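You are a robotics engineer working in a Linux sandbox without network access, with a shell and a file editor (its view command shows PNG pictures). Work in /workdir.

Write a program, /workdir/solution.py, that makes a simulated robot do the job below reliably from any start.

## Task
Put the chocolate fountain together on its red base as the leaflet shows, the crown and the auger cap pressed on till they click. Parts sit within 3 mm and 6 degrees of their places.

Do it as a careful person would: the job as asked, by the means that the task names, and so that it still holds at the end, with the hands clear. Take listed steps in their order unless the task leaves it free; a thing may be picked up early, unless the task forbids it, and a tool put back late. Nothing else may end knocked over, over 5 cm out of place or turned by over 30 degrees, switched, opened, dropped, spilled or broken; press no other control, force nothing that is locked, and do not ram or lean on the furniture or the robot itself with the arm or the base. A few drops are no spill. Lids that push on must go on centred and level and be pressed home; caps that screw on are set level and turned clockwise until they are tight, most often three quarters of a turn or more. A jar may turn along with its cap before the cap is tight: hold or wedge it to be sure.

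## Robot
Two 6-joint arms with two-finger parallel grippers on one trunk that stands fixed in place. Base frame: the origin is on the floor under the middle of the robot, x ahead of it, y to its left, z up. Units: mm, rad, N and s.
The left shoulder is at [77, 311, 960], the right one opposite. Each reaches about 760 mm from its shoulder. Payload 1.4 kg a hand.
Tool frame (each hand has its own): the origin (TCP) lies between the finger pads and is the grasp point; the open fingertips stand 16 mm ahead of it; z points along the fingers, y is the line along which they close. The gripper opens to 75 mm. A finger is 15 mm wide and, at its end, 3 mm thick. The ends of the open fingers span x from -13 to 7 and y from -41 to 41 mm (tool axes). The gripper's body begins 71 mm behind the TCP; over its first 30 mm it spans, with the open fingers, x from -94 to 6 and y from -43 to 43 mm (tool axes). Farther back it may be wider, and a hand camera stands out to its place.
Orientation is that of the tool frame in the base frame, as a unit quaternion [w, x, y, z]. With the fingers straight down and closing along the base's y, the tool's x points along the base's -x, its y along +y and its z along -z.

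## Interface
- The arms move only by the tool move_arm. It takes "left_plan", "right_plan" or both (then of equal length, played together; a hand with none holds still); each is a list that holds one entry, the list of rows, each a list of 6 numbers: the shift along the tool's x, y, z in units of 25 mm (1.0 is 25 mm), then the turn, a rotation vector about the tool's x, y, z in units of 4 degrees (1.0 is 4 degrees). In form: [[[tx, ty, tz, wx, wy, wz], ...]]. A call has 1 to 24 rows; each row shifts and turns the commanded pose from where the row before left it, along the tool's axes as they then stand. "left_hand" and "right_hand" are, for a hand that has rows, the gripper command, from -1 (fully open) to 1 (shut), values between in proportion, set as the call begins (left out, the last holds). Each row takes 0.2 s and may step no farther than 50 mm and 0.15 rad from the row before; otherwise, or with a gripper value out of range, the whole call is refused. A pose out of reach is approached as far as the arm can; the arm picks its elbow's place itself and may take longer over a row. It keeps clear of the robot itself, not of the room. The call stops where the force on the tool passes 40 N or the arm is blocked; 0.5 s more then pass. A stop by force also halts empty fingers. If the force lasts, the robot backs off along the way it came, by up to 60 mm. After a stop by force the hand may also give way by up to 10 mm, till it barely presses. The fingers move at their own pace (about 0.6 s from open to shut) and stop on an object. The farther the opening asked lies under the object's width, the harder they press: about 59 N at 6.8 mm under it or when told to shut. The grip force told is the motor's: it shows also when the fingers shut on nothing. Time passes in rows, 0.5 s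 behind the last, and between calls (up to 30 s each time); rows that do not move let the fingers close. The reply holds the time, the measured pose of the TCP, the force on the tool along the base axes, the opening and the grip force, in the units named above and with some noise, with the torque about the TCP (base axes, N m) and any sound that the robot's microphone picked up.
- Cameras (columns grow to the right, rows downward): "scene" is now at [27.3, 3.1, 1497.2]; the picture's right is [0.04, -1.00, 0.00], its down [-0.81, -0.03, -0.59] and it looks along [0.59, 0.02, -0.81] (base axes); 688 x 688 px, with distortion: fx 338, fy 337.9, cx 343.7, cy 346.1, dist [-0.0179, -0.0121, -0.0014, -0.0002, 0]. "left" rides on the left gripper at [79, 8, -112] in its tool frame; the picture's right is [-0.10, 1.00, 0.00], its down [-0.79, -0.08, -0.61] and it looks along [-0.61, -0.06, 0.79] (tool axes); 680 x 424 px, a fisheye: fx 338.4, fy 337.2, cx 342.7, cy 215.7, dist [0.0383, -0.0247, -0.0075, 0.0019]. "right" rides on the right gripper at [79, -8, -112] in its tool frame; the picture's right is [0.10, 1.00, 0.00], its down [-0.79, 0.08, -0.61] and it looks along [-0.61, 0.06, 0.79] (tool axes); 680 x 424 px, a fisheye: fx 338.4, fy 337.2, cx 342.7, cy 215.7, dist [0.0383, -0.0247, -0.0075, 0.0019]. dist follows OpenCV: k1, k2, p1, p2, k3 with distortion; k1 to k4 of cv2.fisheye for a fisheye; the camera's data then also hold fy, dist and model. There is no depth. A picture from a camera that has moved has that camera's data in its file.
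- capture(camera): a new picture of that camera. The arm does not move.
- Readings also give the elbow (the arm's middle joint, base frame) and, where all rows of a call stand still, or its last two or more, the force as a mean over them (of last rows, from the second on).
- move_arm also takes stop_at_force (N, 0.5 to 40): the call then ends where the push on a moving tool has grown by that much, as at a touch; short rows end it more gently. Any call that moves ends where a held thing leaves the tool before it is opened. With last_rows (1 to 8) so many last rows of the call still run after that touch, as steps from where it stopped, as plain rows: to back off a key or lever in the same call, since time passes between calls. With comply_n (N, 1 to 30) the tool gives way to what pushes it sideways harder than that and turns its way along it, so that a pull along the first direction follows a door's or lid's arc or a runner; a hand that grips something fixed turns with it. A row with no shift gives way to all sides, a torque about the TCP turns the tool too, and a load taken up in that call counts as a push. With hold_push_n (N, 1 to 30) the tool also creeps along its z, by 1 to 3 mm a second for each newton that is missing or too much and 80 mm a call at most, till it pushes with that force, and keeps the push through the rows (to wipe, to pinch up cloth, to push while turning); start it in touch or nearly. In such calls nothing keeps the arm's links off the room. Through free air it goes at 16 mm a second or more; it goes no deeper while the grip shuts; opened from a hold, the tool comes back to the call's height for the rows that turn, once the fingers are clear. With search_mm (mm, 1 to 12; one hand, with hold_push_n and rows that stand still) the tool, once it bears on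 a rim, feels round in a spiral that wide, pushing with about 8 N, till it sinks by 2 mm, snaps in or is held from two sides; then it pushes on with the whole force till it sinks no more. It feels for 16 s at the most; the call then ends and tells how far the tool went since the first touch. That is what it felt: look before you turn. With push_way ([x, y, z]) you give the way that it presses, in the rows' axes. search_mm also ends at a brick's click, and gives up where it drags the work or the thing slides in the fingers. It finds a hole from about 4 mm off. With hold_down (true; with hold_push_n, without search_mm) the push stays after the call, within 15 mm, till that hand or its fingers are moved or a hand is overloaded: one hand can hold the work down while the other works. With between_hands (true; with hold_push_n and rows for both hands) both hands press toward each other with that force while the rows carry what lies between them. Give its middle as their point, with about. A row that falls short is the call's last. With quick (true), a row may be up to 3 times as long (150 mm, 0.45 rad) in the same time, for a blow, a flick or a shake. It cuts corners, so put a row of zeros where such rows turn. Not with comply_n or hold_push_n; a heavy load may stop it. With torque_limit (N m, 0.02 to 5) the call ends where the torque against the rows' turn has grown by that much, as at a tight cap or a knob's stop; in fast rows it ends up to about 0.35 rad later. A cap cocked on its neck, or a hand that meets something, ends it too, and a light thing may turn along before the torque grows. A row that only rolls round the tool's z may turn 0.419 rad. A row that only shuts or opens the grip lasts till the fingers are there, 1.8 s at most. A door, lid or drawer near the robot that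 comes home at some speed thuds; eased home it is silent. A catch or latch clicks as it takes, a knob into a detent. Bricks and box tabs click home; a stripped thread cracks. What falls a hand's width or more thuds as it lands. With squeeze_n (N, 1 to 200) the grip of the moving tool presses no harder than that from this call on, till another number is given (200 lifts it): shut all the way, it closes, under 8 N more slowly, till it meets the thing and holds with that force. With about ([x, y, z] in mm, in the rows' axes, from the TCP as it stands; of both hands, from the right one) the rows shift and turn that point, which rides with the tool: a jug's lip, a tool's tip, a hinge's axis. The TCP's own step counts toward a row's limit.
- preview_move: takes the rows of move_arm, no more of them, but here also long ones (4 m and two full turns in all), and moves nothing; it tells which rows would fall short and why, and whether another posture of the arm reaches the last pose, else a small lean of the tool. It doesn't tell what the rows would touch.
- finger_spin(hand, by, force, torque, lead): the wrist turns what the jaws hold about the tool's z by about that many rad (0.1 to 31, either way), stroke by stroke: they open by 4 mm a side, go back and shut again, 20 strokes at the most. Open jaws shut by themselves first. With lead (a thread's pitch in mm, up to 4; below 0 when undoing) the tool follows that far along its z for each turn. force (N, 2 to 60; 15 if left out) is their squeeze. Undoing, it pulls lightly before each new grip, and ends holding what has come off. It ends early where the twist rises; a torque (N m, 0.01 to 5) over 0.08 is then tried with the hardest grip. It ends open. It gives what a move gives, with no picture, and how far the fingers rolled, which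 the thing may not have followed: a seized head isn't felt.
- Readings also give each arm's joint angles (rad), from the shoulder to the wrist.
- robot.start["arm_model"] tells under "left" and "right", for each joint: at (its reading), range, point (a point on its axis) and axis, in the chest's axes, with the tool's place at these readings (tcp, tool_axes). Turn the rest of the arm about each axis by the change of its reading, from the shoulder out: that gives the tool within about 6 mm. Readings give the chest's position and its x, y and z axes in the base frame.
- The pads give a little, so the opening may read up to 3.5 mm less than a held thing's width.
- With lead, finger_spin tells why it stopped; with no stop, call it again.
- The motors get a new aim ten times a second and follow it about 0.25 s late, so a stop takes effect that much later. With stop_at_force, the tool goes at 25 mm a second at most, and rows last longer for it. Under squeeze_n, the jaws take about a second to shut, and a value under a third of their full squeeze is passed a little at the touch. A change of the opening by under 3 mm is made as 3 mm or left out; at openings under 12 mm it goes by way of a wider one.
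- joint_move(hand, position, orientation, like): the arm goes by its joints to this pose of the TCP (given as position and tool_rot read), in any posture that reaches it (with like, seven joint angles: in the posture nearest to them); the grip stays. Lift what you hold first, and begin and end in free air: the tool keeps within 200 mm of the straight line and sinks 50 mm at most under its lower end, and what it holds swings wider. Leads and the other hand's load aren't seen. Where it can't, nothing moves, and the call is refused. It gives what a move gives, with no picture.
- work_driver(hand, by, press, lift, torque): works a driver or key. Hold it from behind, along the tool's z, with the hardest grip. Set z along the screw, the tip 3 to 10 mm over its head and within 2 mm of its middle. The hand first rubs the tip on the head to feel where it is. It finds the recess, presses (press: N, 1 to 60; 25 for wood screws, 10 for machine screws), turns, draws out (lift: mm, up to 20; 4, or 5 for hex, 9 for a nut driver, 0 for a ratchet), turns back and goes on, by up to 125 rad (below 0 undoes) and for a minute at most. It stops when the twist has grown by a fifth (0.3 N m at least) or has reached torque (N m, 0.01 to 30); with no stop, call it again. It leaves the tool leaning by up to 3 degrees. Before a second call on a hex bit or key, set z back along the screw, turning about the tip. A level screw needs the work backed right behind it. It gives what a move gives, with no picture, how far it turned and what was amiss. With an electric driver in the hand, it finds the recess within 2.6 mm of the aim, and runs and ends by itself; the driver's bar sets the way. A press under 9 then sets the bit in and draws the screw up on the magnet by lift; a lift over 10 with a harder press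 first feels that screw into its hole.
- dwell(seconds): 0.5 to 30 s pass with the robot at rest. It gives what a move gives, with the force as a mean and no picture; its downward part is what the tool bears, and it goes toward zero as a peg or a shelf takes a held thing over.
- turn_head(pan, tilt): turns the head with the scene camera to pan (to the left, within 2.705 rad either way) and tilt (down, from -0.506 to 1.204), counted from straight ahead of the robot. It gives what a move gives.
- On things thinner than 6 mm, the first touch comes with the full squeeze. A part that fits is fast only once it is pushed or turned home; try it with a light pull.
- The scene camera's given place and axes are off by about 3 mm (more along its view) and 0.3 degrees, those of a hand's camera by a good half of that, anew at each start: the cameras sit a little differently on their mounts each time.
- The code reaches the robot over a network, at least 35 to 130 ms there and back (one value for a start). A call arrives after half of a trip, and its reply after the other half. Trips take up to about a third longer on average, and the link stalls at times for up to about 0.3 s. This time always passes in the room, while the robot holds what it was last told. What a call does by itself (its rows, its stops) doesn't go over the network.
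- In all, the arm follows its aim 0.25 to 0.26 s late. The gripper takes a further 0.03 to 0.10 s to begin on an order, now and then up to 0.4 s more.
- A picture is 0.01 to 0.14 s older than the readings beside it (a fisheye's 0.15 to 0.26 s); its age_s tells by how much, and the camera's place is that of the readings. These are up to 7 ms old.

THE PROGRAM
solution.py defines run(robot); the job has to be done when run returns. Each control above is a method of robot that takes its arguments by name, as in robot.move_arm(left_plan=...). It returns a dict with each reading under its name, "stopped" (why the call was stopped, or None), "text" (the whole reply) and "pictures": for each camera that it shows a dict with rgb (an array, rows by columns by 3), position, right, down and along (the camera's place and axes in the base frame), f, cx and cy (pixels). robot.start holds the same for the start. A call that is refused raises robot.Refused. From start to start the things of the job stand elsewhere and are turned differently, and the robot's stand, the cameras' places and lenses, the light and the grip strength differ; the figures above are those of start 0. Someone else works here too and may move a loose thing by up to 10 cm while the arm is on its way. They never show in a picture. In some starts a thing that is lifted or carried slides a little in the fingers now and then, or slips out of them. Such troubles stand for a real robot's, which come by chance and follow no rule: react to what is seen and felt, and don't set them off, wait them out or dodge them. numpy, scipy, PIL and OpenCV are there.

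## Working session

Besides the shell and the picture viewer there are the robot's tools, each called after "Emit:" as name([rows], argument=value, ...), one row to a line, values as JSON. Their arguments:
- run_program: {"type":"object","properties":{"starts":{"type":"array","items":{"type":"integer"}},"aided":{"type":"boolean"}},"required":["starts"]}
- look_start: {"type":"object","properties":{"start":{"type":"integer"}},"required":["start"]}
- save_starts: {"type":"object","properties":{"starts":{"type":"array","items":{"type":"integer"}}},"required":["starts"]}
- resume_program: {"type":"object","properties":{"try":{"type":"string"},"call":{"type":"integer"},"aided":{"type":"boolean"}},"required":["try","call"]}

Start 0 reads:
time: 0.0
left_position: [265.2, 456.4, 1013.9]
left_tool_rot: [0.004, 0.0, 1.0, 0.007]
left_force: [0.2, 0.3, 0.3]
left_ft_torque: [0.01, 0.0, 0.02]
left_finger_gap: 75.0
left_grip_force: 0.0
left_joint angles: [-0.555, 0.08, 0.0, 1.607, 1.442, 1.58, -0.555]
left_elbow: [94.8, 322.0, 1223.0]
right_position: [258.6, -467.1, 966.6]
right_tool_rot: [0.0, 0.002, 1.0, -0.007]
right_force: [0.1, 0.0, 0.8]
right_ft_torque: [0.01, -0.01, 0.04]
right_finger_gap: 75.0
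right_grip_force: 0.0
right_joint angles: [-0.599, 0.08, 0.0, 1.796, 1.258, 1.583, -0.595]
right_elbow: [94.0, -323.0, 1223.0]
chest position: [0.1, 0.1, 959.9]
chest axes: [[1.0, 0.0, 0.0], [0.0, 1.0, 0.0], [0.0, 0.0, 1.0]]
head pan, tilt: [0.042, 0.939]
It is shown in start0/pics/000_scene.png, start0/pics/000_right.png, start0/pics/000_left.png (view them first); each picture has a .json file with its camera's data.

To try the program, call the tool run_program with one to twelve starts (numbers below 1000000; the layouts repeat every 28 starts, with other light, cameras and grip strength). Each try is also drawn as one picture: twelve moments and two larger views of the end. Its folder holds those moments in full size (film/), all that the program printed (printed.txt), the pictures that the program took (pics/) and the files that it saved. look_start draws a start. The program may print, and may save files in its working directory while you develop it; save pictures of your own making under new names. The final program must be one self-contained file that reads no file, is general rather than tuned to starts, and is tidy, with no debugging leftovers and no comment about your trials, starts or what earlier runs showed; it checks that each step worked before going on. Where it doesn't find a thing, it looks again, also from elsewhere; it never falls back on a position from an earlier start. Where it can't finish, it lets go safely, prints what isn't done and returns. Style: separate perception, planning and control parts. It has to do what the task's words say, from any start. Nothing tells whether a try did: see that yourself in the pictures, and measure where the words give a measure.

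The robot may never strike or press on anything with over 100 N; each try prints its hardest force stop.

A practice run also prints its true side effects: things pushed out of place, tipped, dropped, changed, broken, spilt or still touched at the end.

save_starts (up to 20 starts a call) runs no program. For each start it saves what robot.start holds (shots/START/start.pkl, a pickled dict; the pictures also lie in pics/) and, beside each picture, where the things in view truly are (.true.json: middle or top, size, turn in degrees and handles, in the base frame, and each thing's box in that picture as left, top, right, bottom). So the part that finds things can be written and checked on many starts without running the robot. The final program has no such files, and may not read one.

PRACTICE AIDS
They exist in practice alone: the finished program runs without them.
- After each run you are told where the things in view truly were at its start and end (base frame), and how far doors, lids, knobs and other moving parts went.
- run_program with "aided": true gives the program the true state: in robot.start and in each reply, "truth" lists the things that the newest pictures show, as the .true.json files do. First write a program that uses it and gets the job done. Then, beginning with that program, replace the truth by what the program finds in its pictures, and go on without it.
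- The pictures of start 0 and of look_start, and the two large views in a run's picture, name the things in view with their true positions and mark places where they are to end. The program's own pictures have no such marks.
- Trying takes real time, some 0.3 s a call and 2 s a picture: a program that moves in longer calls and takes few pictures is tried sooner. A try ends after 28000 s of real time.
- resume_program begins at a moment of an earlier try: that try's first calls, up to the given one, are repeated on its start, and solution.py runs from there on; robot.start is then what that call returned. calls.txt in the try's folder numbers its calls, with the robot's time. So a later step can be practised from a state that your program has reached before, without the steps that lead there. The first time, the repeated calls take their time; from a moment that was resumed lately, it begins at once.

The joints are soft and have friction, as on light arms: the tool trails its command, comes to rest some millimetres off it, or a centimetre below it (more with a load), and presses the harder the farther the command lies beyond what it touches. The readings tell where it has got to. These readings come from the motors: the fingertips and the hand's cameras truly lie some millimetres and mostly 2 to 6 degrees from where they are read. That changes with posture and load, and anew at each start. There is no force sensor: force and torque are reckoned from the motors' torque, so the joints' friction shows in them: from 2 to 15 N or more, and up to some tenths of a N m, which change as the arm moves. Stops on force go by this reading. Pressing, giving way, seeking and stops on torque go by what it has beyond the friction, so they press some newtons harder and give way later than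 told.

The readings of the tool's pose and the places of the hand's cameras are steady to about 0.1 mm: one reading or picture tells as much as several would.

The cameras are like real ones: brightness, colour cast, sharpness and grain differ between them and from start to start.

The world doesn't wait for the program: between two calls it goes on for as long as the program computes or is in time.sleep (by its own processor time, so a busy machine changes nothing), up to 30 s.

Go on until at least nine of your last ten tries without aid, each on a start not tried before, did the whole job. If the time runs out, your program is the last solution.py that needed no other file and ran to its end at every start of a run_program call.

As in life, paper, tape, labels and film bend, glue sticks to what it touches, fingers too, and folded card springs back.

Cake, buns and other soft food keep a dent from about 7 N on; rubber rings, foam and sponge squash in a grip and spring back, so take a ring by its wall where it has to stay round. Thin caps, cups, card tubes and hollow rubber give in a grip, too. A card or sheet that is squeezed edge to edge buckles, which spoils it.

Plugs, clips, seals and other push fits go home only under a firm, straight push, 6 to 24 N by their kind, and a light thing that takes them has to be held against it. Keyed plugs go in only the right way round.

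```bash
cd /workdir; ls -laR . | head -50; cat start0/pics/*.json; nproc; free -g; python3 -V
```

```text
.:
total 16
drwxr-xr-x  4 agent agent 4096 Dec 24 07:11 .
drwxr-xr-x 22 root  root  4096 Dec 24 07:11 ..
drwxr-xr-x  2 agent agent 4096 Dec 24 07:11 pics
drwxr-xr-x  3 agent agent 4096 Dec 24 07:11 start0

./pics:
total 8
drwxr-xr-x 2 agent agent 4096 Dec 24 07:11 .
drwxr-xr-x 4 agent agent 4096 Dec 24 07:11 ..

./start0:
total 12
drwxr-xr-x 3 agent agent 4096 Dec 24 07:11 .
drwxr-xr-x 4 agent agent 4096 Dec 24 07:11 ..
drwxr-xr-x 2 agent agent 4096 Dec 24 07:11 pics

./start0/pics:
total 1492
drwxr-xr-x 2 agent agent   4096 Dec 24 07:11 .
drwxr-xr-x 3 agent agent   4096 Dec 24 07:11 ..
-rw-r--r-- 1 agent agent    274 Jan  1  1970 000_left.json
-rw-r--r-- 1 agent agent 394577 Jan  1  1970 000_left.png
-rw-r--r-- 1 agent agent    275 Jan  1  1970 000_right.json
-rw-r--r-- 1 agent agent 425818 Jan  1  1970 000_right.png
-rw-r--r-- 1 agent agent    274 Jan  1  1970 000_scene.json
-rw-r--r-- 1 agent agent 683891 Jan  1  1970 000_scene.png
{"position": [185.8, 462.1, 1125.9], "right": [0.0971, 0.9952, 0.0145], "down": [0.7829, -0.0854, 0.6162], "along": [0.6145, -0.0484, -0.7874], "f": 338.4, "cx": 342.7, "cy": 215.7, "fy": 337.2, "dist": [0.0383, -0.0247, -0.0075, 0.0019], "model": "fisheye", "age_s": 0.186}{"position": [180.0, -472.7, 1079.4], "right": [-0.0934, 0.9956, -0.0142], "down": [0.7872, 0.0826, 0.6111], "along": [0.6096, 0.0459, -0.7915], "f": 338.4, "cx": 342.7, "cy": 215.7, "fy": 337.2, "dist": [0.0383, -0.0247, -0.0075, 0.0019], "model": "fisheye", "age_s": 0.211}{"position": [27.3, 3.1, 1497.2], "right": [0.0421, -0.9991, 0.0], "down": [-0.8058, -0.0339, -0.5913], "along": [0.5908, 0.0249, -0.8065], "f": 338.0, "cx": 343.7, "cy": 346.1, "fy": 337.9, "dist":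 [-0.0179, -0.0121, -0.0014, -0.0002, 0], "model": "radial", "age_s": 0.028}2
               total        used        free      shared  buff/cache   available
Mem:               3           0           3           0           0           3
Swap:              0           0           0
Python 3.13.15
```

View /workdir/start0/pics/000_scene.png

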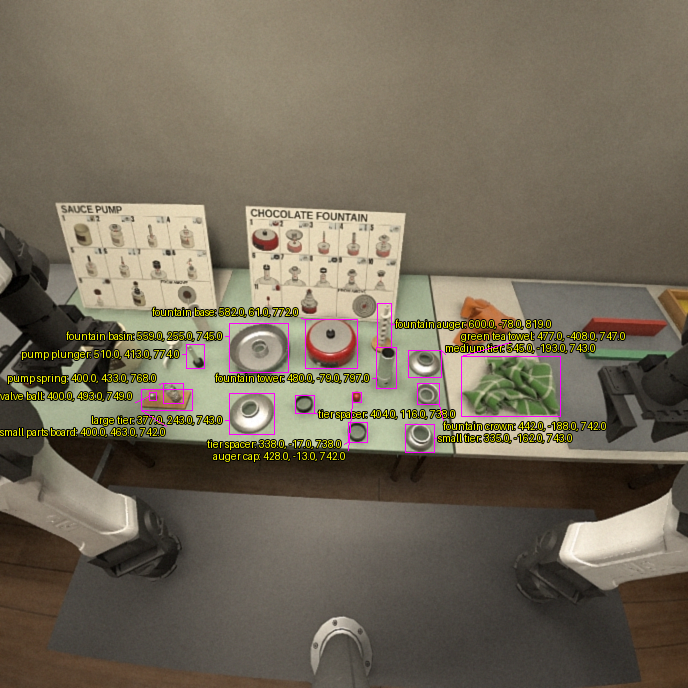

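View /workdir/start0/pics/000_left.png

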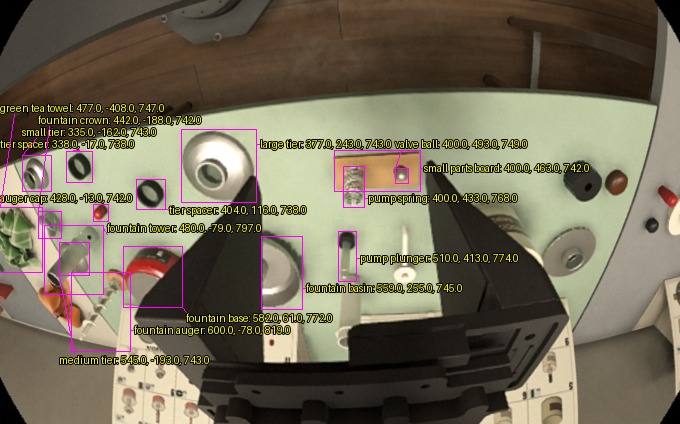

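View /workdir/start0/pics/000_right.png

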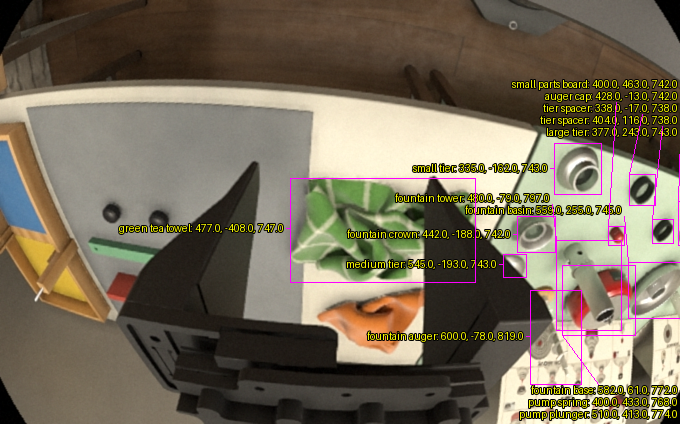

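Emit:
save_starts(starts=[0,1,2,3,4,5,6,7,8,9,10,11,12,13,14,15,16,17,18,19])

```text
shots/0: start.pkl, pics/000_scene.true.json, pics/000_right.true.json, pics/000_left.true.json
shots/1: start.pkl, pics/000_scene.true.json, pics/000_right.true.json, pics/000_left.true.json
shots/2: start.pkl, pics/000_scene.true.json, pics/000_right.true.json, pics/000_left.true.json
shots/3: start.pkl, pics/000_scene.true.json, pics/000_right.true.json, pics/000_left.true.json
shots/4: start.pkl, pics/000_scene.true.json, pics/000_right.true.json, pics/000_left.true.json
shots/5: start.pkl, pics/000_scene.true.json, pics/000_right.true.json, pics/000_left.true.json
shots/6: start.pkl, pics/000_scene.true.json, pics/000_right.true.json, pics/000_left.true.json
shots/7: start.pkl, pics/000_scene.true.json, pics/000_right.true.json, pics/000_left.true.json
shots/8: start.pkl, pics/000_scene.true.json, pics/000_right.true.json, pics/000_left.true.json
shots/9: start.pkl, pics/000_scene.true.json, pics/000_right.true.json, pics/000_left.true.json
shots/10: start.pkl, pics/000_scene.true.json, pics/000_right.true.json, pics/000_left.true.json
shots/11: start.pkl, pics/000_scene.true.json, pics/000_right.true.json, pics/000_left.true.json
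shots/12: start.pkl, pics/000_scene.true.json, pics/000_right.true.json, pics/000_left.true.json
shots/13: start.pkl, pics/000_scene.true.json, pics/000_right.true.json, pics/000_left.true.json
shots/14: start.pkl, pics/000_scene.true.json, pics/000_right.true.json, pics/000_left.true.json
shots/15: start.pkl, pics/000_scene.true.json, pics/000_right.true.json, pics/000_left.true.json
shots/16: start.pkl, pics/000_scene.true.json, pics/000_right.true.json, pics/000_left.true.json
shots/17: start.pkl, pics/000_scene.true.json, pics/000_right.true.json, pics/000_left.true.json
shots/18: start.pkl, pics/000_scene.true.json, pics/000_right.true.json, pics/000_left.true.json
shots/19: start.pkl, pics/000_scene.true.json, pics/000_right.true.json, pics/000_left.true.json
```

Emit:
save_starts(starts=[20,21,22,23,24,25,26,27])

```text
shots/20: start.pkl, pics/000_scene.true.json, pics/000_right.true.json, pics/000_left.true.json
shots/21: start.pkl, pics/000_scene.true.json, pics/000_right.true.json, pics/000_left.true.json
shots/22: start.pkl, pics/000_scene.true.json, pics/000_right.true.json, pics/000_left.true.json
shots/23: start.pkl, pics/000_scene.true.json, pics/000_right.true.json, pics/000_left.true.json
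shots/24: start.pkl, pics/000_scene.true.json, pics/000_right.true.json, pics/000_left.true.json
shots/25: start.pkl, pics/000_scene.true.json, pics/000_right.true.json, pics/000_left.true.json
shots/26: start.pkl, pics/000_scene.true.json, pics/000_right.true.json, pics/000_left.true.json
shots/27: start.pkl, pics/000_scene.true.json, pics/000_right.true.json, pics/000_left.true.json
```

```bash
cd /workdir; ls -la shots/0 shots/0/pics; cat shots/0/pics/000_scene.true.json; echo; python3 -c "
import pickle
d=pickle.load(open('shots/0/start.pkl','rb'))
for k,v in d.items():
    if k=='pictures':
        for c,p in v.items(): print(c,{a:(b if a!='rgb' else b.shape) for a,b in p.items()})
    else: print(k,repr(v))
"; pip list 2>/dev/null
```

```text
shots/0:
total 3096
drwxr-xr-x  3 agent agent    4096 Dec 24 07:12 .
drwxr-xr-x 30 agent agent    4096 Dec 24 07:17 ..
drwxr-xr-x  2 agent agent    4096 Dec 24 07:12 pics
-rw-r--r--  1 agent agent 3154977 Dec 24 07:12 start.pkl

shots/0/pics:
total 1504
drwxr-xr-x 2 agent agent   4096 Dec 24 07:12 .
drwxr-xr-x 3 agent agent   4096 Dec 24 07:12 ..
-rw-r--r-- 1 agent agent    274 Jan  1  1970 000_left.json
-rw-r--r-- 1 agent agent 379596 Jan  1  1970 000_left.png
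-rw-r--r-- 1 agent agent   2942 Jan  1  1970 000_left.true.json
-rw-r--r-- 1 agent agent    275 Jan  1  1970 000_right.json
-rw-r--r-- 1 agent agent 419545 Jan  1  1970 000_right.png
-rw-r--r-- 1 agent agent   2925 Jan  1  1970 000_right.true.json
-rw-r--r-- 1 agent agent    274 Jan  1  1970 000_scene.json
-rw-r--r-- 1 agent agent 700689 Jan  1  1970 000_scene.png
-rw-r--r-- 1 agent agent   2954 Jan  1  1970 000_scene.true.json
{"time_s": 0.0, "things": [{"name": "fountain base", "centre": [582.0, 61.0, 772.0], "size": [140.0, 140.0, 84.0], "yaw": -101.0, "tilt": 0, "foot_top_z": [730.0, 814.0], "box": [305, 319, 357, 368]}, {"name": "fountain basin", "centre": [559.0, 255.0, 745.0], "size": [161.0, 161.0, 30.0], "yaw": -88.0, "tilt": 0, "foot_top_z": [730.0, 760.0], "box": [229, 323, 288, 372]}, {"name": "fountain auger", "centre": [600.0, -78.0, 819.0], "size": [27.0, 26.0, 158.0], "yaw": -84.0, "tilt": 0, "foot_top_z": [740.0, 898.0], "box": [377, 303, 391, 347]}, {"name": "fountain tower", "centre": [480.0, -79.0, 797.0], "size": [42.0, 42.0, 134.0], "yaw": 113.0, "tilt": 0, "foot_top_z": [730.0, 864.0], "box": [376, 347, 396, 388]}, {"name": "large tier", "centre": [377.0, 243.0, 743.0], "size": [110.0, 110.0, 27.0], "yaw": 34.0, "tilt": 0, "foot_top_z": [730.0, 757.0], "box": [229, 393, 274, 434]}, {"name": "tier spacer", "centre": [404.0, 116.0, 738.0], "size": [44.0, 44.0, 16.0], "yaw": -105.0, "tilt": 0, "foot_top_z": [730.0, 746.0], "box": [295, 395, 314, 413]}, {"name": "medium tier", "centre": [545.0, -193.0, 743.0], "size": [88.0, 88.0, 27.0], "yaw": -179.0, "tilt": 0, "foot_top_z": [730.0, 757.0], "box": [408, 350, 441, 377]}, {"name": "tier spacer", "centre": [338.0, -17.0, 738.0], "size": [44.0, 44.0, 16.0], "yaw": 156.0, "tilt": 0, "foot_top_z": [730.0,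 746.0], "box": [348, 422, 367, 442]}, {"name": "small tier", "centre": [335.0, -162.0, 743.0], "size": [68.0, 68.0, 27.0], "yaw": -55.0, "tilt": 0, "foot_top_z": [730.0, 757.0], "box": [405, 424, 434, 452]}, {"name": "fountain crown", "centre": [442.0, -188.0, 742.0], "size": [56.0, 56.0, 24.0], "yaw": 10.0, "tilt": 0, "foot_top_z": [730.0, 754.0], "box": [417, 383, 439, 404]}, {"name": "auger cap", "centre": [428.0, -13.0, 742.0], "size": [22.0, 22.0, 25.0], "yaw": -23.0, "tilt": 0, "foot_top_z": [730.0, 755.0], "box": [352, 392, 361, 402]}, {"name": "pump spring", "centre": [400.0, 433.0, 768.0], "size": [25.0, 25.0, 60.0], "yaw": -90.0, "tilt": 0, "foot_top_z": [738.0, 798.0], "box": [163, 383, 183, 403]}, {"name": "valve ball", "centre": [400.0, 493.0, 749.0], "size": [18.0, 18.0, 18.0], "yaw": -90.0, "tilt": 0, "foot_top_z": [740.0, 758.0], "box": [149, 392, 156, 400]}, {"name": "small parts board", "centre": [400.0, 463.0, 742.0], "size": [110.0, 48.0, 24.0], "yaw": -90.0, "tilt": 0, "foot_top_z": [730.0, 754.0], "box": [141, 389, 192, 410]}, {"name": "green tea towel", "centre": [477.0, -408.0, 747.0], "corners": [[400.0, -307.0, 732.0], [410.0, -511.0, 735.0], [548.0, -531.0, 734.0], [575.0, -361.0, 732.0]], "top_z": 790.0, "own_corners": [[456.0, -319.0, 731.0], [415.0, -375.0, 731.0], [550.0, -487.0, 731.0], [575.0, -361.0, 732.0]], "lies_open": 0.27, "box": [461, 356, 560, 416]}, {"name": "pump plunger", "centre": [510.0, 413.0, 774.0], "size": [26.0, 26.0, 88.0], "yaw": -90.0, "tilt": 0, "foot_top_z": [730.0, 818.0], "box": [186, 344, 204, 368]}]}
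stopped None
text 'time: 0.0\nleft_position: [265.2, 456.4, 1013.9]\nleft_tool_rot: [0.004, 0.0, 1.0, 0.007]\nleft_force: [0.2, 0.3, 0.3]\nleft_ft_torque: [0.01, 0.0, 0.02]\nleft_finger_gap: 75.0\nleft_grip_force: 0.0\nleft_joint angles: [-0.555, 0.08, 0.0, 1.607, 1.442, 1.58, -0.555]\nleft_elbow: [94.8, 322.0, 1223.0]\nright_position: [258.6, -467.1, 966.6]\nright_tool_rot: [0.0, 0.002, 1.0, -0.007]\nright_force: [0.1, 0.0, 0.8]\nright_ft_torque: [0.01, -0.01, 0.04]\nright_finger_gap: 75.0\nright_grip_force: 0.0\nright_joint angles: [-0.599, 0.08, 0.0, 1.796, 1.258, 1.583, -0.595]\nright_elbow: [94.0, -323.0, 1223.0]\nchest position: [0.1, 0.1, 959.9]\nchest axes: [[1.0, 0.0, 0.0], [0.0, 1.0, 0.0], [0.0, 0.0, 1.0]]\nhead pan, tilt: [0.042, 0.939]'
time 0.0
left_position [265.2, 456.4, 1013.9]
left_tool_rot [0.004, 0.0, 1.0, 0.007]
left_force [0.2, 0.3, 0.3]
left_ft_torque [0.01, 0.0, 0.02]
left_finger_gap 75.0
left_grip_force 0.0
left_joint angles [-0.555, 0.08, 0.0, 1.607, 1.442, 1.58, -0.555]
left_elbow [94.8, 322.0, 1223.0]
right_position [258.6, -467.1, 966.6]
right_tool_rot [0.0, 0.002, 1.0, -0.007]
right_force [0.1, 0.0, 0.8]
right_ft_torque [0.01, -0.01, 0.04]
right_finger_gap 75.0
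right_grip_force 0.0
right_joint angles [-0.599, 0.08, 0.0, 1.796, 1.258, 1.583, -0.595]
right_elbow [94.0, -323.0, 1223.0]
chest position [0.1, 0.1, 959.9]
chest axes [[1.0, 0.0, 0.0], [0.0, 1.0, 0.0], [0.0, 0.0, 1.0]]
head pan, tilt [0.042, 0.939]
scene {'position': array([  27.3,    3.1, 1497.2]), 'right': array([ 0.0421, -0.9991,  0.    ]), 'down': array([-0.8058, -0.0339, -0.5913]), 'along': array([ 0.5908,  0.0249, -0.8065]), 'f': 338.0, 'cx': 343.7, 'cy': 346.1, 'fy': 337.9, 'dist': array([-0.0179, -0.0121, -0.0014, -0.0002,  0.    ]), 'model': 'radial', 'age_s': 0.028, 'rgb': (688, 688, 3)}
right {'position': array([ 180. , -472.7, 1079.4]), 'right': array([-0.0934,  0.9956, -0.0142]), 'down': array([0.7872, 0.0826, 0.6111]), 'along': array([ 0.6096,  0.0459, -0.7915]), 'f': 338.4, 'cx': 342.7, 'cy': 215.7, 'fy': 337.2, 'dist': array([ 0.0383, -0.0247, -0.0075,  0.0019]), 'model': 'fisheye', 'age_s': 0.211, 'rgb': (424, 680, 3)}
left {'position': array([ 185.8,  462.1, 1125.9]), 'right': array([0.0971, 0.9952, 0.0145]), 'down': array([ 0.7829, -0.0854,  0.6162]), 'along': array([ 0.6145, -0.0484, -0.7874]), 'f': 338.4, 'cx': 342.7, 'cy': 215.7, 'fy': 337.2, 'dist': array([ 0.0383, -0.0247, -0.0075,  0.0019]), 'model': 'fisheye', 'age_s': 0.186, 'rgb': (424, 680, 3)}
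arm_model {'left': {'at': [-0.55536, 0.07959, 0.0, 1.60762, 1.44147, 1.57917, -0.55467], 'range': [[-2.58309, 3.01942], [-1.53589, 2.05949], [0.0, 0.0], [0.03491, 3.05433], [-1.53589, 1.53589], [0.03491, 3.10669], [-2.05949, 2.05949]], 'point': [[60.0, 300.0, -40.9], [77.0, 310.5, 0.0], [77.0, 310.5, 0.0], [94.8, 321.6, 263.2], [307.5, 453.6, 294.3], [341.9, 474.9, 220.8], [308.6, 454.6, 185.0]], 'axis': [[0.0, 0.0, -1.0], [-0.5272, 0.8497, 0.0], [0.0, 0.0, 0.0], [-0.5272, 0.8497, 0.0], [-0.5272, 0.8497, 0.0], [0.8496, 0.5272, 0.013], [-0.0066, -0.014, 0.9999]], 'slides': [False, False, False, False, False, False, False], 'tcp': [265.4, 456.4, 53.8], 'tool_axes': [[-1.0, -0.0007, -0.0066], [-0.0008, 0.9999, 0.014], [0.0066, 0.014, -0.9999]]}, 'right': {'at': [-0.59795, 0.07976, 0.0, 1.79594, 1.25786, 1.58232, -0.59463], 'range': [[-2.58309, 3.01942], [-1.53589, 2.05949], [0.0, 0.0], [0.03491, 3.05433], [-1.53589, 1.53589], [0.03491, 3.10669], [-2.05949, 2.05949]], 'point': [[60.0, -300.0, -40.9], [76.5, -311.2, 0.0], [76.5, -311.2, 0.0], [93.9, -323.1, 263.2], [302.0, -464.8, 246.8], [335.1, -487.4, 173.2], [302.5, -465.6, 137.5]], 'axis': [[0.0, 0.0, 1.0], [0.563, 0.8265, 0.0], [0.0, 0.0, 0.0], [0.563, 0.8265, 0.0], [0.563, 0.8265, 0.0], [-0.8264, 0.563, -0.0081], [0.0002, -0.014, -0.9999]], 'slides': [False, False, False, False, False, False, False], 'tcp': [258.5, -467.3, 6.5], 'tool_axes': [[-1.0, 0.0034, -0.0003], [0.0034, 0.9999, -0.014], [0.0002, -0.014, -0.9999]]}}
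```

```bash
cd /workdir; python3 -c "
import numpy, scipy, cv2, PIL
print(numpy.__version__, scipy.__version__, cv2.__version__, PIL.__version__)
"; python3 - <<'E'
import importlib
for m in ['matplotlib','torch','sklearn','numba','skimage','mujoco','jax']:
    try: importlib.import_module(m); print(m,'ok')
    except Exception as e: print(m,'no')
E
which gcc g++ cc clang
mkdir -p dev; python3 - <<'E'
import cv2, numpy as np, json
ims=[]
for s in range(28):
    im=cv2.imread(f'shots/{s}/pics/000_scene.png')
    ims.append(im[150:520,40:648])
for k in range(0,28,6):
    sub=ims[k:k+6]
    while len(sub)<6: sub.append(np.zeros_like(ims[0]))
    cv2.imwrite(f'dev/m{k//6}.png',np.vstack([np.hstack(sub[i:i+2]) for i in (0,2,4)]))
im=cv2.imread('shots/0/pics/000_scene.png')
cv2.imwrite('dev/z0.png',cv2.resize(im[195:465,220:460],None,fx=4.5,fy=4.5,interpolation=cv2.INTER_CUBIC))
E
```

```text
2.3.5 1.16.1 4.12.0 12.3.0
matplotlib no
torch no
sklearn no
numba no
skimage no
mujoco ok
jax nowhich: no gcc in (/usr/local/sbin:/usr/local/bin:/usr/sbin:/usr/bin:/sbin:/bin)
which: no g++ in (/usr/local/sbin:/usr/local/bin:/usr/sbin:/usr/bin:/sbin:/bin)
which: no cc in (/usr/local/sbin:/usr/local/bin:/usr/sbin:/usr/bin:/sbin:/bin)
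which: no clang in (/usr/local/sbin:/usr/local/bin:/usr/sbin:/usr/bin:/sbin:/bin)
```

View /workdir/dev/z0.png

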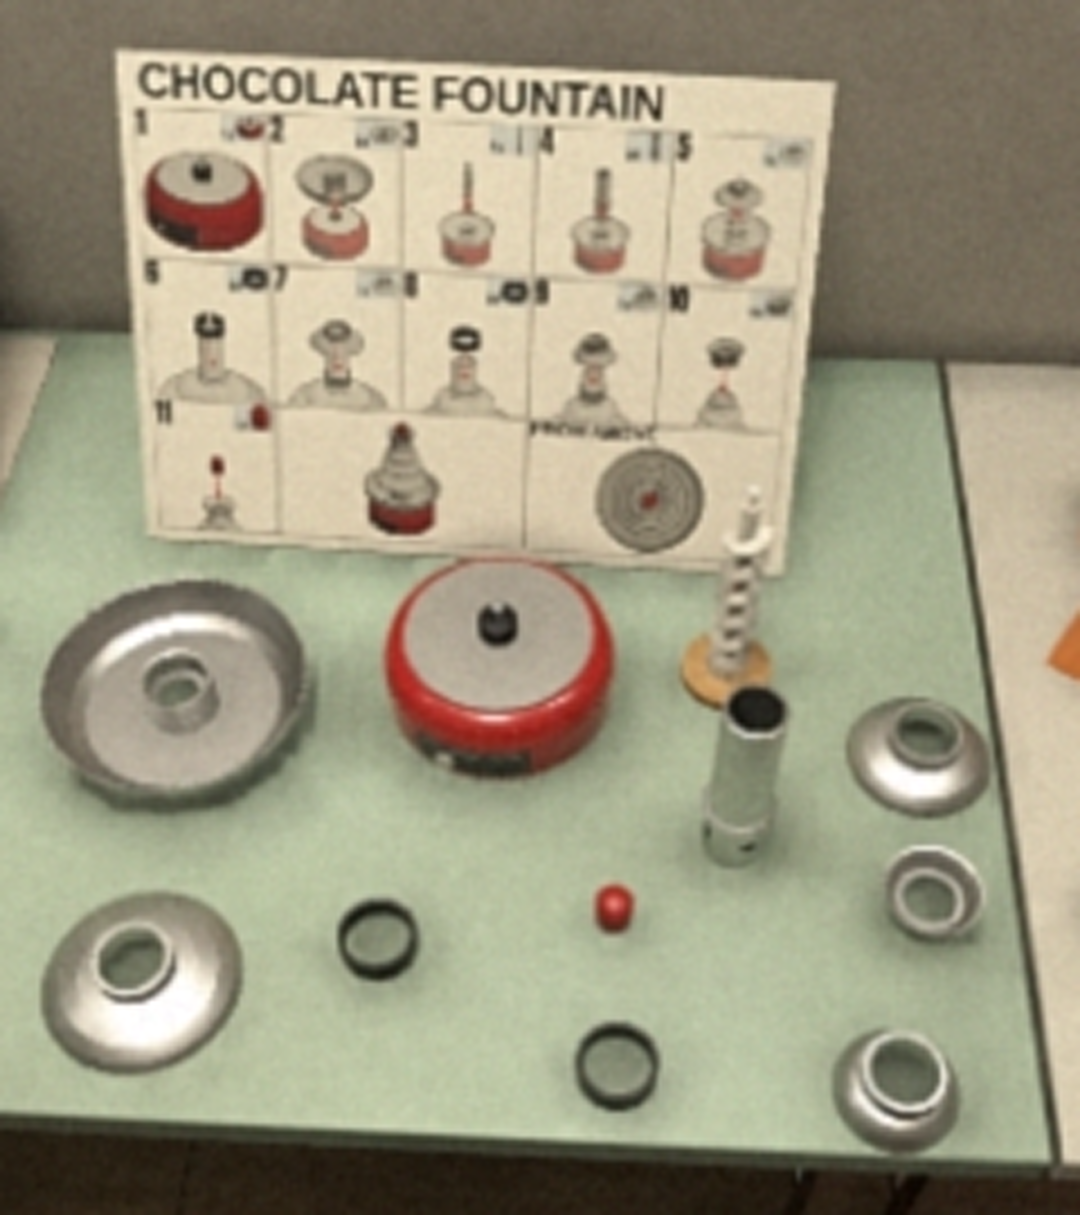

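View /workdir/dev/m0.png

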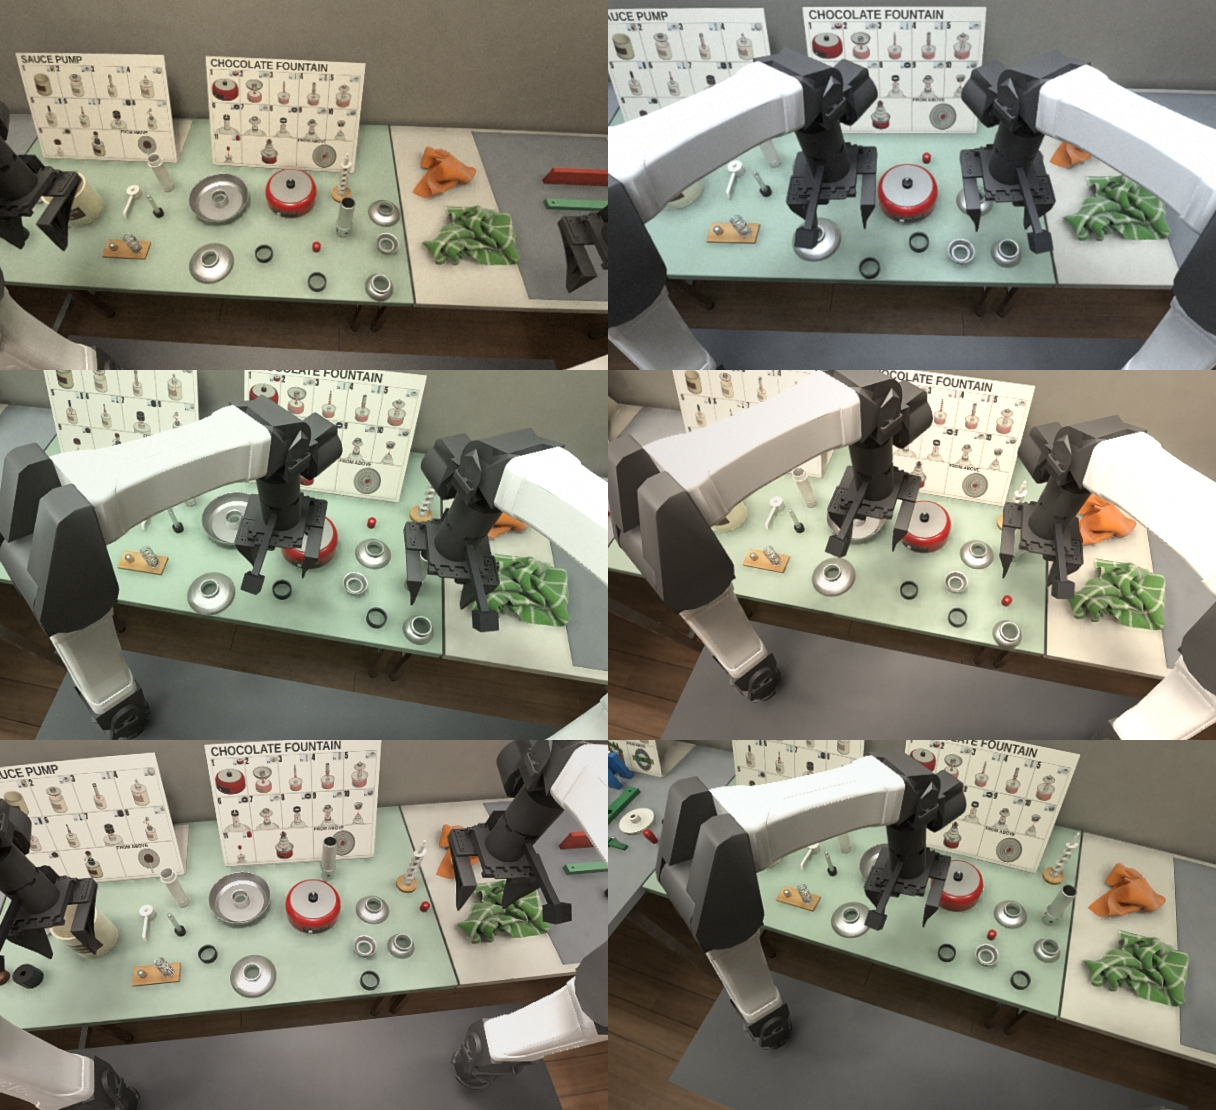

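```bash
cd /workdir; python3 - <<'E'
import json,pickle,numpy as np
names=['fountain base','fountain basin','fountain auger','fountain tower','large tier','medium tier','small tier','tier spacer','fountain crown','auger cap']
alln=set()
for s in range(28):
    T={}
    for c in ['scene','left','right']:
        for t in json.load(open(f'shots/{s}/pics/000_{c}.true.json'))['things']:
            T[(t['name'],tuple(t['centre']))]=t
            alln.add(t['name'])
    d=pickle.load(open(f'shots/{s}/start.pkl','rb'))
    out=f'{s:2d} '
    for n in names:
        for k,t in T.items():
            if k[0]==n:
                out+=f"{n.split()[-1][:3] if 'tier'!=n.split()[-1] else n[:3]}({t['centre'][0]:.0f},{t['centre'][1]:.0f}" + (f",y{t['yaw']:.0f},z{t['foot_top_z'][0]:.0f}" if n in names[:1] else '')+(f",y{t['yaw']:.0f}" if n in names[1:3] else '')+") "
    print(out)
    print('     ',d['left_position'],d['right_position'],d['chest position'],d['head pan, tilt'], d['pictures']['scene']['position'], d['pictures']['scene']['f'],d['pictures']['left']['f'])
print(alln)
E
```

```text
 0 bas(582,61,y-101,z730) bas(559,255,y-88) aug(600,-78,y-84) tow(480,-79) lar(377,243) med(545,-193) sma(335,-162) spa(404,116) spa(338,-17) cro(442,-188) cap(428,-13) 
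      [265.2, 456.4, 1013.9] [258.6, -467.1, 966.6] [0.1, 0.1, 959.9] [0.042, 0.939] [  27.3    3.1 1497.2] 338.0 338.4
 1 bas(502,25,y-86,z730) bas(575,226,y-82) aug(605,-212,y-119) tow(530,-245) lar(392,224) med(499,-133) sma(366,-193) spa(323,100) spa(385,-3) cro(360,-92) cap(617,-19) 
      [307.8, 125.8, 968.3] [309.8, -129.2, 969.8] [-0.0, 0.2, 960.0] [0.024, 1.005] [  23.3    1.7 1492.3] 379.9 338.4
 2 bas(520,83,y-85,z730) bas(554,277,y-83) aug(661,-186,y-102) tow(453,-170) lar(353,280) med(524,-75) sma(346,-187) spa(355,-95) spa(386,122) cro(424,-39) cap(609,-63) 
      [314.8, 106.5, 969.0] [297.6, -151.1, 969.4] [0.0, 0.0, 960.0] [0.178, 1.04] [  20.    11.9 1489.9] 369.6 338.4
 3 bas(520,85,y-99,z730) bas(520,268,y-90) aug(589,-133,y-77) tow(490,-154) lar(343,281) med(478,-62) sma(280,-154) spa(340,88) spa(294,-36) cro(379,-20) cap(358,-145) 
      [302.0, 142.8, 1006.6] [309.2, -123.5, 968.5] [0.1, -0.1, 960.0] [0.199, 1.079] [  17.3   12.7 1487.5] 337.2 338.4
 4 bas(487,-75,y-89,z730) bas(535,109,y-95) aug(544,-338,y-76) tow(597,-129) lar(324,85) med(475,-230) sma(362,-279) spa(388,192) spa(280,-184) cro(363,-186) cap(463,-365) 
      [307.6, 374.8, 966.0] [293.9, -329.5, 1019.6] [-0.0, -0.2, 959.9] [-0.11, 1.079] [  18.2   -7.1 1487.5] 341.6 338.4
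 5 bas(559,71,y24,z730) bas(566,265,y-91) aug(692,-176,y-86) tow(546,-184) lar(387,302) med(533,-86) sma(457,-192) spa(356,-141) spa(369,43) cro(389,-50) cap(452,-51) 
      [306.8, 131.0, 969.2] [260.4, -467.6, 967.4] [0.1, 0.0, 959.8] [0.318, 1.094] [  14.4   19.8 1486.5] 336.5 338.4
 6 bas(577,-71,y-71,z730) bas(583,136,y-96) aug(651,-242,y-105) tow(353,-73) lar(394,126) med(501,-235) sma(465,-336) spa(419,-1) spa(369,-231) cro(435,-107) cap(564,-336) 
      [301.3, 395.6, 966.9] [320.9, -312.9, 1031.3] [-0.1, 0.1, 960.2] [-0.202, 1.105] [  15.5  -12.7 1485.9] 361.4 338.4
 7 bas(546,128,y-94,z730) bas(580,317,y-90) aug(611,-127,y-76) tow(348,14) lar(404,371) med(500,-35) sma(375,-100) spa(432,264) spa(412,140) cro(341,237) cap(405,2) 
      [244.2, 483.6, 967.9] [319.3, -94.3, 968.0] [0.0, -0.0, 960.1] [0.367, 1.042] [  16.5   24.  1489.8] 347.8 338.4
 8 bas(530,85,y-99,z730) bas(530,268,y-90) aug(650,-122,y-79) tow(512,-205) lar(350,283) med(487,-92) sma(336,-179) spa(387,114) spa(383,41) cro(334,-70) cap(299,127) 
      [298.1, 149.0, 968.2] [270.6, -449.1, 1000.8] [0.2, 0.1, 960.0] [0.182, 1.028] [  20.8   12.3 1490.8] 361.6 338.4
 9 bas(487,82,y14,z730) bas(521,275,y-83) aug(585,-118,y-92) tow(511,-158) lar(329,311) med(475,-67) sma(410,-175) spa(295,116) spa(326,-169) cro(379,-71) cap(369,120) 
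      [293.7, 158.8, 1011.3] [305.4, -132.9, 969.2] [-0.0, -0.1, 960.0] [0.271, 1.079] [  16.2   17.2 1487.5] 335.4 338.4
10 bas(544,-18,y162,z730) bas(575,178,y-91) aug(618,-256,y-84) tow(498,-275) lar(402,182) med(525,-167) sma(378,-269) spa(400,-65) spa(386,8) cro(400,-163) cap(557,-316) 
      [270.6, 39.3, 969.8] [293.6, -264.8, 969.4] [-0.1, -0.1, 960.0] [-0.155, 1.005] [  22.5  -10.7 1492.5] 335.9 338.4
11 bas(530,-15,y-87,z730) bas(533,173,y-89) aug(564,-279,y-95) tow(489,-290) lar(365,183) med(491,-171) sma(345,-304) spa(334,43) spa(313,-67) cro(384,-187) cap(653,-261) 
      [269.9, 44.8, 968.6] [325.7, -222.7, 1029.4] [0.0, 0.0, 960.0] [-0.129, 1.018] [  21.9   -8.8 1491.5] 340.5 338.4
12 bas(543,-18,y-89,z730) bas(578,166,y-87) aug(597,-228,y-102) tow(526,-259) lar(397,184) med(488,-157) sma(428,-286) spa(380,-125) spa(412,1) cro(313,-229) cap(572,-316) 
      [293.7, 412.2, 964.5] [280.0, -181.0, 1029.6] [-0.0, 0.1, 959.9] [-0.227, 0.993] [  22.4  -15.7 1493.3] 359.5 338.4
13 bas(446,32,y-87,z730) bas(479,234,y-88) aug(492,-240,y-95) tow(519,-100) lar(312,228) med(415,-135) sma(265,-237) spa(311,2) spa(235,48) cro(292,-109) cap(298,74) 
      [312.0, 118.7, 968.4] [296.2, -153.8, 1002.7] [0.1, 0.1, 960.1] [-0.009, 1.096] [ 1.7300e+01 -6.0000e-01  1.4863e+03] 376.2 338.4
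14 bas(520,90,y94,z730) bas(547,266,y-90) aug(583,-141,y-80) tow(457,-204) lar(357,285) med(467,-76) sma(345,-121) spa(299,146) spa(327,65) cro(367,-14) cap(582,-55) 
      [348.2, 185.4, 969.1] [266.5, -458.4, 968.3] [-0.0, 0.0, 959.8] [0.11, 0.958] [  25.7    7.9 1495.7] 341.5 338.4
15 bas(539,-14,y-80,z730) bas(508,172,y-89) aug(554,-269,y-82) tow(686,-280) lar(336,177) med(489,-171) sma(446,-300) spa(345,28) spa(347,-80) cro(323,-177) cap(366,-245) 
      [272.9, 15.3, 968.5] [302.5, -253.3, 968.4] [0.2, -0.1, 960.0] [-0.134, 1.056] [  19.5   -8.9 1488.9] 340.9 338.4
16 bas(555,85,y109,z730) bas(580,267,y-90) aug(650,-175,y-102) tow(455,-172) lar(420,334) med(521,-74) sma(368,-151) spa(400,108) spa(374,187) cro(373,-39) cap(620,-87) 
      [347.4, 186.9, 969.2] [311.2, -117.8, 969.2] [-0.1, 0.1, 959.9] [0.176, 1.004] [  22.4   12.2 1492.6] 382.2 338.4
17 bas(427,44,y99,z730) bas(386,244,y-88) aug(466,-145,y-93) tow(383,-94) lar(220,282) med(360,-240) sma(204,-210) spa(261,4) spa(274,111) cro(295,-101) cap(209,102) 
      [315.1, 108.6, 969.4] [294.4, -157.2, 1024.1] [-0.1, 0.1, 960.0] [0.136, 1.162] [  12.2    8.  1482.3] 373.6 338.4
18 bas(440,64,y-90,z730) bas(490,244,y-91) aug(521,-66,y-62) tow(462,-184) lar(322,305) med(415,-89) sma(282,-177) spa(294,111) spa(292,4) cro(274,-74) cap(549,31) 
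      [341.7, 198.5, 968.1] [319.6, -92.5, 967.7] [-0.1, -0.1, 960.0] [0.195, 1.094] [  16.3   12.4 1486.5] 333.3 338.4
19 bas(494,42,y-94,z730) bas(521,224,y-89) aug(573,-235,y-93) tow(326,-203) lar(342,213) med(501,-110) sma(426,-232) spa(304,15) spa(312,105) cro(394,-78) cap(598,-51) 
      [259.8, 82.7, 1018.5] [291.4, -163.7, 1023.4] [-0.1, -0.1, 960.0] [0.087, 1.052] [  20.     5.8 1489.2] 362.1 338.4
20 bas(413,44,y-94,z730) bas(431,227,y-93) aug(450,-227,y-110) tow(358,-241) lar(244,234) med(388,-106) sma(266,-230) spa(273,-72) spa(220,5) cro(188,-112) cap(481,-92) 
      [314.7, 113.9, 967.8] [336.5, -205.2, 967.7] [-0.0, 0.1, 960.2] [0.044, 1.056] [  20.     2.9 1488.9] 333.4 338.4
21 bas(398,39,y-86,z730) bas(430,229,y-92) aug(527,-222,y-94) tow(416,-241) lar(236,188) med(382,-143) sma(254,-254) spa(227,300) spa(260,-49) cro(275,44) cap(230,-184) 
      [268.9, 50.1, 968.3] [315.4, -235.3, 968.0] [-0.0, 0.0, 959.9] [0.127, 1.042] [  20.5    8.6 1489.9] 332.7 338.4
22 bas(417,43,y-84,z730) bas(462,239,y-92) aug(544,-215,y-85) tow(532,-122) lar(276,240) med(423,-122) sma(400,-280) spa(277,85) spa(238,-52) cro(281,-171) cap(558,73) 
      [308.8, 121.2, 968.1] [289.6, -164.4, 1013.5] [0.1, -0.1, 959.9] [-0.012, 1.084] [ 1.8200e+01 -8.0000e-01  1.4871e+03] 338.1 338.4
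23 bas(458,78,y-80,z730) bas(480,268,y-90) aug(524,-92,y-85) tow(279,-130) lar(301,278) med(434,-122) sma(297,-221) spa(334,38) spa(287,104) cro(283,-44) cap(575,-191) 
      [299.0, 145.8, 968.6] [296.3, -152.9, 968.4] [-0.2, 0.0, 960.0] [0.157, 1.091] [  16.9    9.9 1486.7] 387.5 338.4
24 bas(440,-17,y-90,z730) bas(452,179,y-89) aug(553,-216,y-96) tow(445,-314) lar(276,156) med(444,-163) sma(357,-276) spa(327,39) spa(282,-59) cro(293,-142) cap(489,-247) 
      [269.9, 44.7, 968.5] [318.2, -231.8, 967.9] [-0.0, 0.1, 959.9] [-0.134, 1.077] [  18.1   -8.7 1487.5] 388.9 338.4
25 bas(494,-18,y-109,z730) bas(567,182,y-80) aug(558,-280,y-69) tow(643,-82) lar(390,159) med(476,-171) sma(348,-274) spa(319,34) spa(343,-52) cro(368,-178) cap(468,-283) 
      [296.4, 403.0, 966.8] [312.1, -242.8, 1014.5] [-0.2, -0.1, 960.1] [0.021, 1.075] [1.8700e+01 1.4000e+00 1.4877e+03] 390.7 338.4
26 bas(503,-19,y178,z730) bas(483,172,y-98) aug(516,-152,y-127) tow(466,-286) lar(301,168) med(379,-176) sma(368,21) spa(287,21) spa(323,-65) cro(372,-284) cap(644,-289) 
      [268.4, 55.1, 969.6] [316.1, -235.1, 969.0] [0.2, 0.1, 959.9] [-0.063, 1.073] [  18.8   -4.1 1487.9] 350.9 338.4
27 bas(459,82,y-109,z730) bas(529,273,y-90) aug(635,-155,y-76) tow(519,-233) lar(362,303) med(486,-74) sma(364,-193) spa(314,79) spa(264,-91) cro(356,-89) cap(562,-143) 
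      [299.9, 146.0, 968.6] [258.1, -470.1, 966.8] [-0.1, -0.1, 960.0] [0.075, 1.058] [  19.7    5.  1488.8] 354.9 338.4
{'fountain tower', 'leaflet', 'green tea towel', 'fountain basin', 'pump spring', 'tier spacer', 'orange napkin', 'auger cap', 'pump barrel', 'sauce crock', 'fountain base', 'small parts board', 'pump plunger', 'valve ball', 'medium tier', 'fountain auger', 'small tier', 'fountain crown', 'large tier', 'peg stand'}
```

Emit:
look_start(start=4)

```text
time: 0.0
left_position: [307.6, 374.8, 966.0]
left_tool_rot: [-0.004, -0.001, 1.0, 0.004]
left_force: [0.1, -0.4, 0.1]
left_ft_torque: [-0.01, -0.02, -0.03]
left_finger_gap: 75.0
left_grip_force: 0.1
left_joint angles: [-0.246, 0.117, 0.0, 1.759, 1.271, 1.581, -0.244]
left_elbow: [109.0, 311.9, 1221.9]
right_position: [293.9, -329.5, 1019.6]
right_tool_rot: [-0.001, -0.004, 1.0, 0.003]
right_force: [0.5, -0.1, -0.9]
right_ft_torque: [-0.02, -0.01, -0.01]
right_finger_gap: 75.0
right_grip_force: 0.0
right_joint angles: [-0.108, 0.04, 0.0, 1.627, 1.477, 1.566, -0.117]
right_elbow: [90.0, -303.0, 1224.0]
chest position: [-0.0, -0.2, 959.9]
chest axes: [[1.0, 0.0, 0.0], [0.0, 1.0, 0.0], [0.0, 0.0, 1.0]]
head pan, tilt: [-0.11, 1.079]
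pictures: runs/003_start4/pics/000_scene.png, runs/003_start4/pics/000_right.png, runs/003_start4/pics/000_left.png
```

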